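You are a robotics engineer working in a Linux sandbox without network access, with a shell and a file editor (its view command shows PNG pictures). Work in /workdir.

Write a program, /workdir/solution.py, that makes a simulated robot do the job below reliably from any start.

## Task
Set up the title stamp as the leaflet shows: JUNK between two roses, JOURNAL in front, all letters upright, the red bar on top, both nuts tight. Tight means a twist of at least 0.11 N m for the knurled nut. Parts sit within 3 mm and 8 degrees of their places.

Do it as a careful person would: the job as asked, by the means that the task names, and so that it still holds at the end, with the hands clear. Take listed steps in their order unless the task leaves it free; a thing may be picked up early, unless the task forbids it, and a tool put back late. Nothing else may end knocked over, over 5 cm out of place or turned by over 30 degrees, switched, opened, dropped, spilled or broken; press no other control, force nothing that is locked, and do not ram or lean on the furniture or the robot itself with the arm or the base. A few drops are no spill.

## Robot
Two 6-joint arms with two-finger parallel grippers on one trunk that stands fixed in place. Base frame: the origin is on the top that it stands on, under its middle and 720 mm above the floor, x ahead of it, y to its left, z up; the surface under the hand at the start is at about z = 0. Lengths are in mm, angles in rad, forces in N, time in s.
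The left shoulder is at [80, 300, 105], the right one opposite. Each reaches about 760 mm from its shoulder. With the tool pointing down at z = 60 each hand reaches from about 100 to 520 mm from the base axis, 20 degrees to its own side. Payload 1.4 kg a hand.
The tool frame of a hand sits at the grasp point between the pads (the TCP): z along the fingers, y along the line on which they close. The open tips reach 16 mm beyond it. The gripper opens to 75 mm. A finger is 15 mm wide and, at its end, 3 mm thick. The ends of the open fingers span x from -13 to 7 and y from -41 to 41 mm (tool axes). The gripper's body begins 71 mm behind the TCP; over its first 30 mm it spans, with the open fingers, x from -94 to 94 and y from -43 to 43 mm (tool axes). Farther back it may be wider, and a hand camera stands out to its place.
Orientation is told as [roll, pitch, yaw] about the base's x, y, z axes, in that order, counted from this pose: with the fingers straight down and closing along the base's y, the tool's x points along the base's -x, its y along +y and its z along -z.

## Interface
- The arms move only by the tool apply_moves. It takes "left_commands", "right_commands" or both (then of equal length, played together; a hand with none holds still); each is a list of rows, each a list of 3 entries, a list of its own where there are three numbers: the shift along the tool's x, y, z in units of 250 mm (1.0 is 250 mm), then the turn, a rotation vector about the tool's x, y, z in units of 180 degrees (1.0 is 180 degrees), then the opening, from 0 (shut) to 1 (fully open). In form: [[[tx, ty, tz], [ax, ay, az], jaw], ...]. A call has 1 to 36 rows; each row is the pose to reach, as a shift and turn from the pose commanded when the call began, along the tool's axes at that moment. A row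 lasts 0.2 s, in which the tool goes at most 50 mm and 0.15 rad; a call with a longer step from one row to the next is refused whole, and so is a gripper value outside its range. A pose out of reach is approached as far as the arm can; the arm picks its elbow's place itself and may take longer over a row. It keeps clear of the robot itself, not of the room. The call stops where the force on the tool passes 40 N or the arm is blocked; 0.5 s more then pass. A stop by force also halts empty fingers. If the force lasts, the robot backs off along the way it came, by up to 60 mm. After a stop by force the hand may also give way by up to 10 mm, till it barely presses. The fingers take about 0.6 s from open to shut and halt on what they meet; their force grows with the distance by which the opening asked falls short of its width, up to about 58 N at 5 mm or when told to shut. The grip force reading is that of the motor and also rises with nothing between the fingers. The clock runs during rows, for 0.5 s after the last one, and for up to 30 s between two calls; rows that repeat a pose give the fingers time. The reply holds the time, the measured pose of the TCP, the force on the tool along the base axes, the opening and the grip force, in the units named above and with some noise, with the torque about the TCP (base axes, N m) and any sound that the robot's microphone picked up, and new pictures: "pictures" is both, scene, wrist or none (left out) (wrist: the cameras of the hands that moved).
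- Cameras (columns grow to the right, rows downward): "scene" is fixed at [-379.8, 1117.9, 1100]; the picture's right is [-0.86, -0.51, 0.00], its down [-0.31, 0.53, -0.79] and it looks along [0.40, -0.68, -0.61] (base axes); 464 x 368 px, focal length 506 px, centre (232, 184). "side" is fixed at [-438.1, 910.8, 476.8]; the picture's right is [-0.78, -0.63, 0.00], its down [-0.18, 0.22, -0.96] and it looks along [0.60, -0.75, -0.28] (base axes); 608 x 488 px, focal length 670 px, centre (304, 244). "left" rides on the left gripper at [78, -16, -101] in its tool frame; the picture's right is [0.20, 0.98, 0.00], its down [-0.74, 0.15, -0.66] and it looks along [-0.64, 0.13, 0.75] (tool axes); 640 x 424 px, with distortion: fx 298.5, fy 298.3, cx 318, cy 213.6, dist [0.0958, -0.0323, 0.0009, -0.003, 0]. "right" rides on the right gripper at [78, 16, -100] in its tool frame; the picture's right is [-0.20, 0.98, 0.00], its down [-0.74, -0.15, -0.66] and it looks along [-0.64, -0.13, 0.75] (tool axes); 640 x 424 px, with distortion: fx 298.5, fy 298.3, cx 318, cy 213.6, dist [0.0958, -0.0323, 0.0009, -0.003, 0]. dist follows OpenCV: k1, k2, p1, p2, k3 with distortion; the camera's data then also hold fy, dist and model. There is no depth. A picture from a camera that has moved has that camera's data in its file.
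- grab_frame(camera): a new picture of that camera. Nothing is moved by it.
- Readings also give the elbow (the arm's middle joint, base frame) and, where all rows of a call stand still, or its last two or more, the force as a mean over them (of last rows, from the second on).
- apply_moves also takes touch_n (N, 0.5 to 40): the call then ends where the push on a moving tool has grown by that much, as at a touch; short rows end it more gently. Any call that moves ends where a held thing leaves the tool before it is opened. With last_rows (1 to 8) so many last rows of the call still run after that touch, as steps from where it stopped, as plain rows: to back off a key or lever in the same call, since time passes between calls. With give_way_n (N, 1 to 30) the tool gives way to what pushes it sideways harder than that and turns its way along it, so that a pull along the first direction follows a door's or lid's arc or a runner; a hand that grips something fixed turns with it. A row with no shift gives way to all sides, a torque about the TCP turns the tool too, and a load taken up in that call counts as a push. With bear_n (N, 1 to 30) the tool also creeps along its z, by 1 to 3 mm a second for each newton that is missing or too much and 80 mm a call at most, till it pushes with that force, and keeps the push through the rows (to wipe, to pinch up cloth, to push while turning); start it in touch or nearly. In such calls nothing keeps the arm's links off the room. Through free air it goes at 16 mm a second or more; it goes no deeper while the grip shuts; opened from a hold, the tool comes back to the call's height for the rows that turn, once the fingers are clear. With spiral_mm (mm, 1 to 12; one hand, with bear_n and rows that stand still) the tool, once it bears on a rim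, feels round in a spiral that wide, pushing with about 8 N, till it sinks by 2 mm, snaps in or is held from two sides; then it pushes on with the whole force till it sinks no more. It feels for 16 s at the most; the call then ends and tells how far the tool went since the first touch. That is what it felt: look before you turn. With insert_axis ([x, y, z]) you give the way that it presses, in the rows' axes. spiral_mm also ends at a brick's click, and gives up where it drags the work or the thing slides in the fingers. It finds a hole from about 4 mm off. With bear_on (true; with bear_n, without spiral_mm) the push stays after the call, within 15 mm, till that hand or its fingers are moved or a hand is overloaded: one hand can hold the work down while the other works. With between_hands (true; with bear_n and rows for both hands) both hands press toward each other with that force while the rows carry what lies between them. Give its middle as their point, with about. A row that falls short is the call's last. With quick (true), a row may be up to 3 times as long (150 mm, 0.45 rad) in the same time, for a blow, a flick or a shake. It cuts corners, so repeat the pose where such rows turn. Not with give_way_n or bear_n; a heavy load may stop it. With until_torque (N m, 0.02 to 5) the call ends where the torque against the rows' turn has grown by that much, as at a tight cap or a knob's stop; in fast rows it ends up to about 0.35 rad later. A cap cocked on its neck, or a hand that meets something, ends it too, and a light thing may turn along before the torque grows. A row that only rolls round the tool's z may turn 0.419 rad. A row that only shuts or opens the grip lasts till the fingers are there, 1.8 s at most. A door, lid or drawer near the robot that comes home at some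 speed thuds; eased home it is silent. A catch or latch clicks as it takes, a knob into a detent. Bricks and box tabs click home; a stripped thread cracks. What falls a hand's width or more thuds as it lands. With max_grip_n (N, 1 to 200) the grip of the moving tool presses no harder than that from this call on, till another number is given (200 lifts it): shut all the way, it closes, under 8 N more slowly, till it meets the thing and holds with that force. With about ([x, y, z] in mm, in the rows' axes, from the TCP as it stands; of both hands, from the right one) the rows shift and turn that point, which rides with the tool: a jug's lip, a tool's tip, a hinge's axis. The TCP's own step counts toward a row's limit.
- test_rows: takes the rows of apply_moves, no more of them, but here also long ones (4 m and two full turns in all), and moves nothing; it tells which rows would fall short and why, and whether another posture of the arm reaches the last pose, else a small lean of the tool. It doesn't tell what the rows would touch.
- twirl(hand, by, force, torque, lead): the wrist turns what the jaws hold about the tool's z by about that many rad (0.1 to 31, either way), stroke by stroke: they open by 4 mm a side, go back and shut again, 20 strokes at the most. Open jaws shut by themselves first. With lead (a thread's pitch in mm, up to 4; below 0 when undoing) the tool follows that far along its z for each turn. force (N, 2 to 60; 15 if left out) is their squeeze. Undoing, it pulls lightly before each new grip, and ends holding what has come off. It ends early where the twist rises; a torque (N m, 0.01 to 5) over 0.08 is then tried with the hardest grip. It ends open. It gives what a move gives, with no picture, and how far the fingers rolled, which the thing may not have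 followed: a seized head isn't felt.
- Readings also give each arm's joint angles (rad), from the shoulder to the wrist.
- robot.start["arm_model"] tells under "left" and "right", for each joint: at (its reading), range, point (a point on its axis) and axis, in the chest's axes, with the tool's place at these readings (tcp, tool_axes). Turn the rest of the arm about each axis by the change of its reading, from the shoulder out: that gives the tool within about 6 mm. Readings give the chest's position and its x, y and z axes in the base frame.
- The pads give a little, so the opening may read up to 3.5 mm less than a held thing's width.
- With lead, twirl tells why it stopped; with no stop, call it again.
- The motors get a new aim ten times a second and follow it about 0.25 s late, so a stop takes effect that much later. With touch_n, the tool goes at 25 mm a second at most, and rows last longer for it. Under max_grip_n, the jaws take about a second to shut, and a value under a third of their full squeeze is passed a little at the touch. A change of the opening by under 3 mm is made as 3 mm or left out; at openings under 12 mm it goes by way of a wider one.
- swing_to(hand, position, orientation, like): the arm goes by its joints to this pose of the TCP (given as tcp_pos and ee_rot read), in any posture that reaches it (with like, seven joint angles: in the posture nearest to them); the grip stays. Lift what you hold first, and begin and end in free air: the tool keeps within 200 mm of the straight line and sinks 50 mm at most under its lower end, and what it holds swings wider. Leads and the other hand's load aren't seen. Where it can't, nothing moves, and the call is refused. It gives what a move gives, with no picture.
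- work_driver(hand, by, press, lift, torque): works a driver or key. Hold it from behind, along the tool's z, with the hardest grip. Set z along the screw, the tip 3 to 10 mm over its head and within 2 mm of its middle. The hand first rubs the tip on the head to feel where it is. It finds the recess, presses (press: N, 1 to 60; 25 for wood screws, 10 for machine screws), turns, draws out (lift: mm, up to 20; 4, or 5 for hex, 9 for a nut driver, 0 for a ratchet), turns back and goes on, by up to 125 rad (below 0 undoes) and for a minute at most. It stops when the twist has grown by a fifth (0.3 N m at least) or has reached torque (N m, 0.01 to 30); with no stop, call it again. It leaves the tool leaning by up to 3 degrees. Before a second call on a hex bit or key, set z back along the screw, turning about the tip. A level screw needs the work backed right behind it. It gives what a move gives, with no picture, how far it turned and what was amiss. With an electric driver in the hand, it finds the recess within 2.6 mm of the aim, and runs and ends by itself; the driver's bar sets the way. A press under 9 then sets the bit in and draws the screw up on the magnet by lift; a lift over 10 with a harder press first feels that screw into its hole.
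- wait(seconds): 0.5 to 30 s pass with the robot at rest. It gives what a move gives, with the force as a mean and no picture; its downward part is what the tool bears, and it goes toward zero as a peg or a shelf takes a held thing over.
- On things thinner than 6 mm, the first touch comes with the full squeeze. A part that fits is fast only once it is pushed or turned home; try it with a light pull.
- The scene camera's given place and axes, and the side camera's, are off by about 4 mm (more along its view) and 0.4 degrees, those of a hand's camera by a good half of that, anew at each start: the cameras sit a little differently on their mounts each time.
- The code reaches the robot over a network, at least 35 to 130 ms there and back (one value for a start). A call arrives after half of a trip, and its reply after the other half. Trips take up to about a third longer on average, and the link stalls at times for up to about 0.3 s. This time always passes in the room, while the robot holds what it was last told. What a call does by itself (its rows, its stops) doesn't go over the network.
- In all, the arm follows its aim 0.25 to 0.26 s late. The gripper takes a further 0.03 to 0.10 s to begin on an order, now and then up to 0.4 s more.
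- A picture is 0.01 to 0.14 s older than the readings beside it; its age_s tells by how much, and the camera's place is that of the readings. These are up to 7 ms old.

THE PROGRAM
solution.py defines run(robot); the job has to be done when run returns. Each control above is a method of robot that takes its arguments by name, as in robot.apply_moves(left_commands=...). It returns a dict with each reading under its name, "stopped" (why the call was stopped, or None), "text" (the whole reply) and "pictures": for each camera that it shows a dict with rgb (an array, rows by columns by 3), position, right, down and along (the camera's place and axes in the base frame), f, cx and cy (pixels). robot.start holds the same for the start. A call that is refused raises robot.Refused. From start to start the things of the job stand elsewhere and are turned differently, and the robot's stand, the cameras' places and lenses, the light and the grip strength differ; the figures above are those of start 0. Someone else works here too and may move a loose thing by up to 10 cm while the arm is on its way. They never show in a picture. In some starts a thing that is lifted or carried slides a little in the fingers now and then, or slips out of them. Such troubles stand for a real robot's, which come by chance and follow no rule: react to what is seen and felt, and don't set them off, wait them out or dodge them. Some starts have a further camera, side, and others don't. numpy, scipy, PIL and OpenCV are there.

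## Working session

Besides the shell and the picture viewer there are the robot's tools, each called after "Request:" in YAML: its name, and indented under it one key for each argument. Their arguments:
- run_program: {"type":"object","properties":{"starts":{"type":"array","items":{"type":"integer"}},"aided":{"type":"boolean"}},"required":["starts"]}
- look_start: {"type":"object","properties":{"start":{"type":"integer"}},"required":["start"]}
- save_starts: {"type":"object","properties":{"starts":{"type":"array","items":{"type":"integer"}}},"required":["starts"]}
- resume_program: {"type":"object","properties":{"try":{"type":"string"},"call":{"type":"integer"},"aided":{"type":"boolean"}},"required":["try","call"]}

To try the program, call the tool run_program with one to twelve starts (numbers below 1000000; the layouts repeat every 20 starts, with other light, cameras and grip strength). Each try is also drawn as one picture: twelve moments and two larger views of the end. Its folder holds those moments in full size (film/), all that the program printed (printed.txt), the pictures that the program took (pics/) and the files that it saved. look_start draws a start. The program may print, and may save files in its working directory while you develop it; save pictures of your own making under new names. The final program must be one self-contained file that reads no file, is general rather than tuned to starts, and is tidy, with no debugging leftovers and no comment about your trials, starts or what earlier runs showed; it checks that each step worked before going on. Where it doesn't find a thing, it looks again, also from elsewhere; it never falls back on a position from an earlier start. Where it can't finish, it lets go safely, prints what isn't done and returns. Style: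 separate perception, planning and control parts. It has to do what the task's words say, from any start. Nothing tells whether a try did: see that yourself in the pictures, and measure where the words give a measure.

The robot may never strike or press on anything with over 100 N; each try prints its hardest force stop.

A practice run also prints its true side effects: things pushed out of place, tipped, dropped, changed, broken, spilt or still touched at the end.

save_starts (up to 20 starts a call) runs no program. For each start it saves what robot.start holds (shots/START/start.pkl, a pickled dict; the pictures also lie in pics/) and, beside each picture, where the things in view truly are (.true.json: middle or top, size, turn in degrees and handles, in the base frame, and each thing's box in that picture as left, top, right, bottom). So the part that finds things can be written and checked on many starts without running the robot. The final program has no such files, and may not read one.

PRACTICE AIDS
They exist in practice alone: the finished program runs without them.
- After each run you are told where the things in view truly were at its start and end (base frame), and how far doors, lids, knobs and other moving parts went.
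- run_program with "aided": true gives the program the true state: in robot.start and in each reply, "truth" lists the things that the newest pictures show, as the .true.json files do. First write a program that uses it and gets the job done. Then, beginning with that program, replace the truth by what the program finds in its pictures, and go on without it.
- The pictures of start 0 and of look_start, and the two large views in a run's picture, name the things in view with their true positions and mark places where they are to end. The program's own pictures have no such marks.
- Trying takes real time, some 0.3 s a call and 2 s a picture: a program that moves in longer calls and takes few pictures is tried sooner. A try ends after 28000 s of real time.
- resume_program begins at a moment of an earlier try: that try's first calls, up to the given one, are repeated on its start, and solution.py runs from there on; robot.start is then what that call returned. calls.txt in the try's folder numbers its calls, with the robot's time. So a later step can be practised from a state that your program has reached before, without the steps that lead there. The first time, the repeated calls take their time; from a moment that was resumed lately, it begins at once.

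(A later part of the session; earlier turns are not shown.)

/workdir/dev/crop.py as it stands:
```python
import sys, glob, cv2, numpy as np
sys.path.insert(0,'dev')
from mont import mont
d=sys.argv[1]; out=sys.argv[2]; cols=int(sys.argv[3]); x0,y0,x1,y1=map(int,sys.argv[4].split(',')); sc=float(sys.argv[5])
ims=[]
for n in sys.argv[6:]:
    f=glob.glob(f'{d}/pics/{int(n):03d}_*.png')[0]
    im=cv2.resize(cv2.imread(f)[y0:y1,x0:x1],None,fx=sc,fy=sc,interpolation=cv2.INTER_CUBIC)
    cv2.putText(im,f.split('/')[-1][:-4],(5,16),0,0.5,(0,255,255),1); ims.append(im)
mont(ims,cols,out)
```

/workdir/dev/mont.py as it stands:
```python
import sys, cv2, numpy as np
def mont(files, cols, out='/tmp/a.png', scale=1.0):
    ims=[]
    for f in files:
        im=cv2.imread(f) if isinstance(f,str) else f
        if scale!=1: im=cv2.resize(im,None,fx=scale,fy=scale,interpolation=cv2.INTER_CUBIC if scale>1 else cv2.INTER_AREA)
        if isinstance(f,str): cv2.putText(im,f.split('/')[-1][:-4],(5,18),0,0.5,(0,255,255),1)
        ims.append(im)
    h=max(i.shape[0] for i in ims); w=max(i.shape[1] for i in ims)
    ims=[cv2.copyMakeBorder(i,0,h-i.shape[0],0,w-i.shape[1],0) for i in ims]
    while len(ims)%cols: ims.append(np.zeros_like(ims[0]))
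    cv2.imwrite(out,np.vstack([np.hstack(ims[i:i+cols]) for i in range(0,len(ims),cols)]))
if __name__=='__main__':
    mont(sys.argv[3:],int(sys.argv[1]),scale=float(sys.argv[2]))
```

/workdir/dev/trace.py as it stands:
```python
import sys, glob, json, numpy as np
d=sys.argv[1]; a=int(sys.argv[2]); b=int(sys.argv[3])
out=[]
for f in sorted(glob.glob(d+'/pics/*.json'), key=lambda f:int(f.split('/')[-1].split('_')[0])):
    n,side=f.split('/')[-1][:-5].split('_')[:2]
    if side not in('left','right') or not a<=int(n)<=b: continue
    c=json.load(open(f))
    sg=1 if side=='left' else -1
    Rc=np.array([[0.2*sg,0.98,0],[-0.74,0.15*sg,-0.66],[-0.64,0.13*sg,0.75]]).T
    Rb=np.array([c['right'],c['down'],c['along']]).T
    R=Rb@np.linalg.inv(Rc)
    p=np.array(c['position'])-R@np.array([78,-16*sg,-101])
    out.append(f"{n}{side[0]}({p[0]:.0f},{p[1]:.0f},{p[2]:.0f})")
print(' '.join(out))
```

View /workdir/runs/039_start1149/film.png

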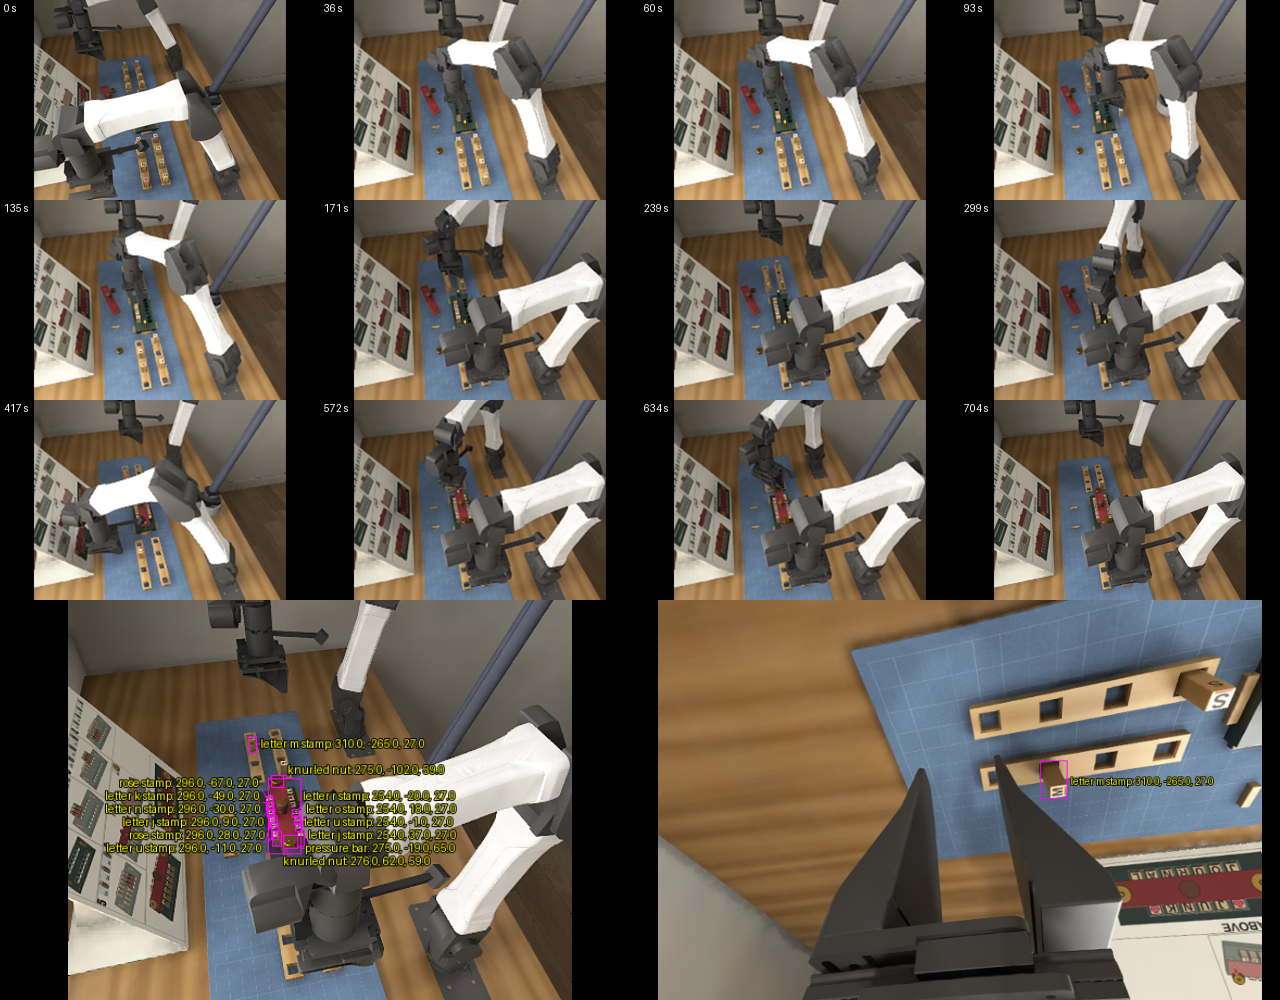

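```bash
cd /workdir; python3 dev/trace.py runs/039_start1149 265 285; python3 dev/trace.py runs/039_start1147 279 306; python3 dev/trace.py runs/039_start1143 19 48;  python3 dev/trace.py runs/039_start1143 285 330; python3 dev/trace.py runs/039_start1142 235 258; python3 dev/trace.py runs/038_start1139 270 293; python3 dev/trace.py runs/038_start1134 433 456; python3 dev/trace.py runs/038_start1133 345 400; python3 dev/crop.py runs/039_start1149 dev/out/v1149.png 2 0,0,640,424 1.1 265 267
```

```text
265l(272,13,130) 267r(265,-49,133) 268r(390,-123,75) 269r(392,-121,44) 270r(393,-123,44) 271r(394,-122,44) 273r(394,-122,44) 274r(393,-123,67) 275r(265,-13,112) 277r(266,-13,104) 278r(267,-11,102) 279r(265,-11,103) 280r(266,-11,84) 282r(266,-11,116) 283r(255,-12,134) 285l(380,136,51)
279r(391,9,73) 280r(396,8,72) 281r(394,9,45) 282r(396,9,46) 284r(396,9,46) 285r(397,8,71) 286r(266,-20,108) 287r(262,-18,110) 288r(263,-18,105) 289r(263,-18,102) 290r(263,-19,102) 292r(264,-19,102) 293r(265,-18,94) 294r(268,-17,87) 295r(268,-21,101) 296r(268,-18,106) 297r(266,-20,100) 298r(265,-18,100) 299r(267,-19,97) 300r(268,-19,79) 302r(266,-19,114) 303r(261,-19,129) 306l(380,133,47)
019l(300,224,75) 021l(305,230,76) 022l(304,230,52) 023l(304,228,51) 024l(304,228,51) 026l(305,227,100) 027l(296,-4,101) 029l(300,-6,103) 030l(300,-5,73) 031l(300,-7,69) 033l(299,-6,69) 034l(302,-8,72) 035l(299,-7,69) 037l(301,-7,75) 038l(300,-6,69) 039l(300,-7,54) 041l(300,-8,51) 043l(301,-8,77) 048r(253,-322,75)
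285r(270,-73,109) 286r(273,-73,109) 287r(277,-72,102) 288r(274,-72,101) 289r(273,-72,102) 290r(273,-71,81) 292r(274,-70,112) 293r(263,-71,131) 299l(381,94,52) 300l(383,91,23) 301l(382,92,22) 302l(381,93,26) 303l(380,93,25) 304l(382,93,50) 305l(280,25,100) 306l(278,24,104) 307l(278,24,91) 308l(277,24,88) 309l(275,22,88) 310l(277,23,89) 311l(279,25,89) 312l(279,24,88) 314l(278,22,89) 315l(277,23,80) 317l(278,22,107) 318l(276,22,95) 319l(277,20,80) 323l(277,20,78) 324l(277,19,81) 325l(276,20,80) 330l(275,19,76)
235r(382,-24,73) 236r(387,-26,68) 237r(387,-27,44) 238r(386,-24,47) 239r(384,-24,44) 240r(384,-24,45) 241r(384,-24,66) 242r(274,-25,104) 244r(276,-26,107) 245r(275,-27,100) 246r(276,-27,98) 247r(276,-26,99) 248r(275,-27,97) 249r(275,-26,99) 250r(275,-26,98) 251r(275,-25,99) 252r(274,-25,79) 254r(275,-24,112) 255r(264,-26,130) 258l(371,111,51)
270r(381,-21,72) 271r(388,-23,70) 272r(387,-22,45) 273r(386,-22,44) 274r(385,-20,45) 275r(384,-19,48) 277r(385,-19,48) 278r(385,-19,71) 279r(276,-22,108) 280r(274,-22,103) 281r(274,-22,103) 282r(275,-21,103) 283r(275,-20,101) 285r(274,-21,100) 286r(275,-21,103) 287r(275,-21,102) 288r(274,-20,82) 290r(275,-19,113) 291r(264,-20,132) 293l(369,138,50)
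433r(362,20,72) 434r(363,21,45) 435r(365,22,46) 437r(365,22,46) 438r(364,22,69) 439r(227,13,107) 440r(230,16,109) 442r(228,16,100) 443r(230,17,100) 444r(230,17,99) 445r(229,17,99) 446r(229,15,99) 447r(230,17,102) 448r(230,17,101) 449r(230,17,81) 451r(231,17,113) 454l(229,32,134) 456l(329,186,50)
345r(381,-230,49) 346r(381,-228,24) 347r(381,-228,23) 348r(382,-228,46) 349r(277,-159,97) 351r(274,-161,87) 352r(277,-159,86) 353r(275,-160,84) 354r(276,-159,86) 355r(275,-159,85) 356r(275,-159,84) 357r(277,-159,85) 358r(276,-159,77) 360r(276,-159,102) 361r(274,-167,97) 362r(274,-164,76) 363r(275,-163,74) 364r(277,-162,74) 365r(276,-163,75) 370r(276,-164,73) 371r(276,-166,77) 372r(277,-165,78) 373r(277,-166,77) 377r(278,-166,73) 378r(275,-166,76) 379r(276,-165,77) 380r(276,-165,77) 381r(275,-164,75) 385r(276,-163,74) 386r(276,-165,75) 387r(277,-166,76) 392r(277,-166,76) 396r(277,-166,76) 397r(277,-167,75) 398r(277,-167,75)
```

View /workdir/dev/out/v1149.png

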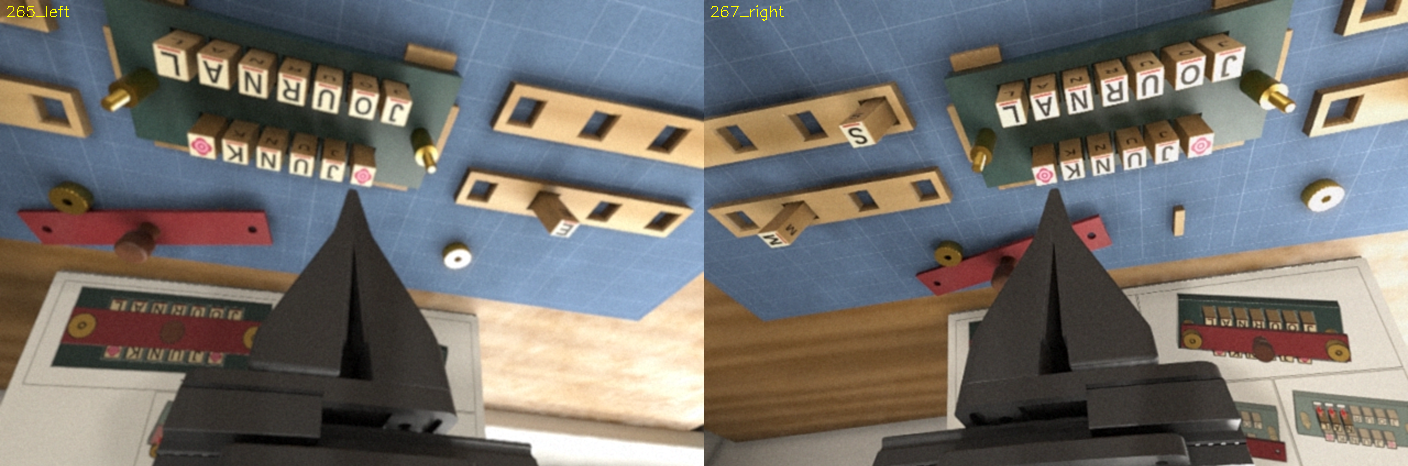

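```bash
cd /workdir; python3 dev/crop.py runs/039_start1147 dev/out/s1147.png 3 0,0,640,424 0.8 292 293 294 296 300 303; cmp solution.py runs/039_start1149/solution.py && cmp solution.py runs/038_start1130/solution.py && echo "same file as tried"; python3 dev/lint.py solution.py 2>&1 | tail -5; grep -n -i -E "open\(|pickle|imwrite|imread|truth|debug|dbg|TODO|trial|earlier run|np\.save|np\.load" solution.py; grep -n "print(" solution.py; grep -n -E "^(import|from) " solution.py; grep -n -E "^# ?(-|=){3,}|^# [A-Z ]{6,}" solution.py | head -30; sed -n 1,40p solution.py
```

```text
same file as tried
never read: ['_', 'run']
unused in inherit 914 {'former'}
unused in follow 983 {'tool', 'obstacles'}
long: [] trailing: []
end '"The title stamp is set up.")\n' suspicious: ['truth']
575:    """Kalman filter for how one arm's readings differ from the truth.
819:        trials = middle + np.array(list(itertools.product(shifts, shifts, turns)))
820:        cos, sin = np.cos(trials[:, 2:]), np.sin(trials[:, 2:])
822:        pixels = np.stack([trials[:, :1] + cos * x - sin * y, trials[:, 1:2] + sin * x + cos * y], -1)
824:        return trials[scores.argmax(0)], scores.max(0)
2453:    print("Not done: " + "; ".join(undone) if undone else "The title stamp is set up.")
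8:import collections
9:import contextlib
10:import copy
11:import functools
12:import itertools
14:import cv2
15:import numpy as np
16:from scipy import ndimage
17:from scipy.spatial.transform import Rotation
20:# ======================================================================================
22:# ======================================================================================
58:# ======================================================================================
60:# ======================================================================================
237:# ======================================================================================
239:# ======================================================================================
489:# ======================================================================================
491:# ======================================================================================
711:# ======================================================================================
713:# ======================================================================================
885:# ======================================================================================
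887:# ======================================================================================
1127:# ======================================================================================
1129:# ======================================================================================
1376:# ======================================================================================
1378:# ======================================================================================
1442:# ======================================================================================
1444:# ======================================================================================
1598:# ======================================================================================
1600:# ======================================================================================
1739:# ======================================================================================
1741:# ======================================================================================
1778:# ======================================================================================
1780:# ======================================================================================
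1960:# ======================================================================================
1962:# ======================================================================================
2235:# ======================================================================================
2237:# ======================================================================================
"""Sets up the title stamp: thirteen stamps, the pressure bar and two knurled nuts.

The motors' readings are too rough for this work, so every wrist picture is fitted to a drawing
of the kit. That gives the hand's true pose in the kit frame, whose origin lies under the
holder's middle, with x away from the robot, y along the rows to the left and z up.
Lengths are in mm, angles in rad, and poses are 4 x 4 matrices.
"""
import collections
import contextlib
import copy
import functools
import itertools

import cv2
import numpy as np
from scipy import ndimage
from scipy.spatial.transform import Rotation


# ======================================================================================
# The kit and the hand
# ======================================================================================

MAT_Z = 6.0
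MAT_X, MAT_Y = (-95.0, 165.0), (-390.0, 390.0)
GRID_X, GRID_Y = np.arange(-84.9, 160, 20), np.arange(-379.9, 381, 20)
HOLDER_HALF, HOLDER_Z, HOLDER_PLAY = (38.0, 95.0), 22.0, 1.8
POCKET_HALF, PITCH, ROW_X = 8.4, 19.0, 21.0
STUD_Y, SHOULDER_R, SHOULDER_Z, THREAD_R, STUD_Z = 82.0, 6.5, 48.0, 3.0, 64.5
RACK_HALF, RACK_Z = (14.0, 90.0), 15.0
RACKS = [(x, y) for x in (-25.0, 35.0) for y in (220.0, -220.0)]
STAMP_HALF, STAMP_LENGTH, RUBBER_HALF, RUBBER_THICK = 7.0, 42.0, 6.3, 2.5
LABEL_Z = MAT_Z + STAMP_LENGTH
BAR_HALF, BAR_THICK, BAR_HOLE_R, BAR_RESTING_Z = (17.0, 95.0), 5.0, 3.4, 19.0
KNOB_R, KNOB_Z = 11.0, (14.0, 29.0)        # heights above the bar's top
NUT_R, NUT_HOLE_R, NUT_HEIGHT = 12.0, 3.1, 11.0
PILOT, LEAD = 5.0, 1.0      # how far a nut slides onto its stud before the thread takes; the thread's pitch
BAR_SEATED_Z = SHOULDER_Z + BAR_THICK
NUT_STARTED_Z, NUT_DOWN_Z = STUD_Z - PILOT + NUT_HEIGHT, BAR_SEATED_Z + NUT_HEIGHT
# The cleats round the holder and the bar's stands: middle, half sizes and top.
```

View /workdir/dev/out/s1147.png

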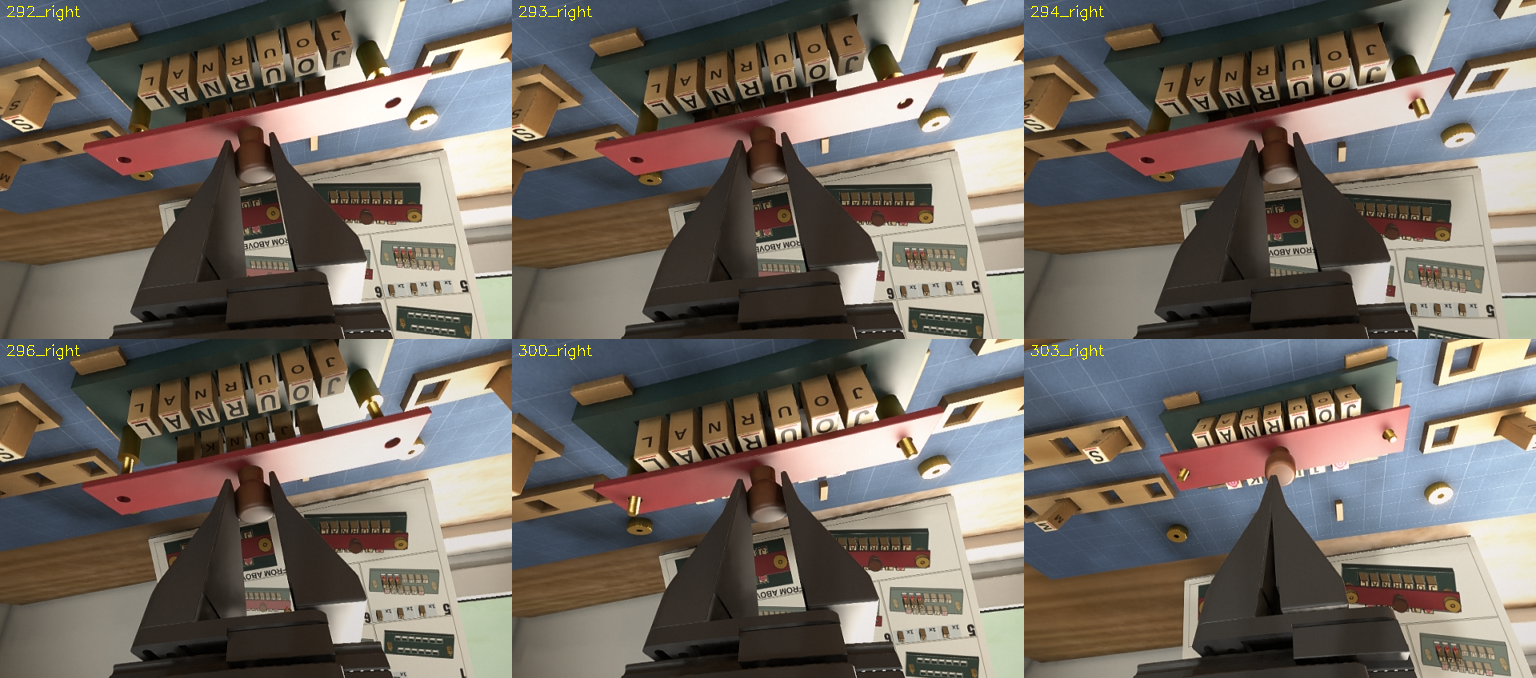

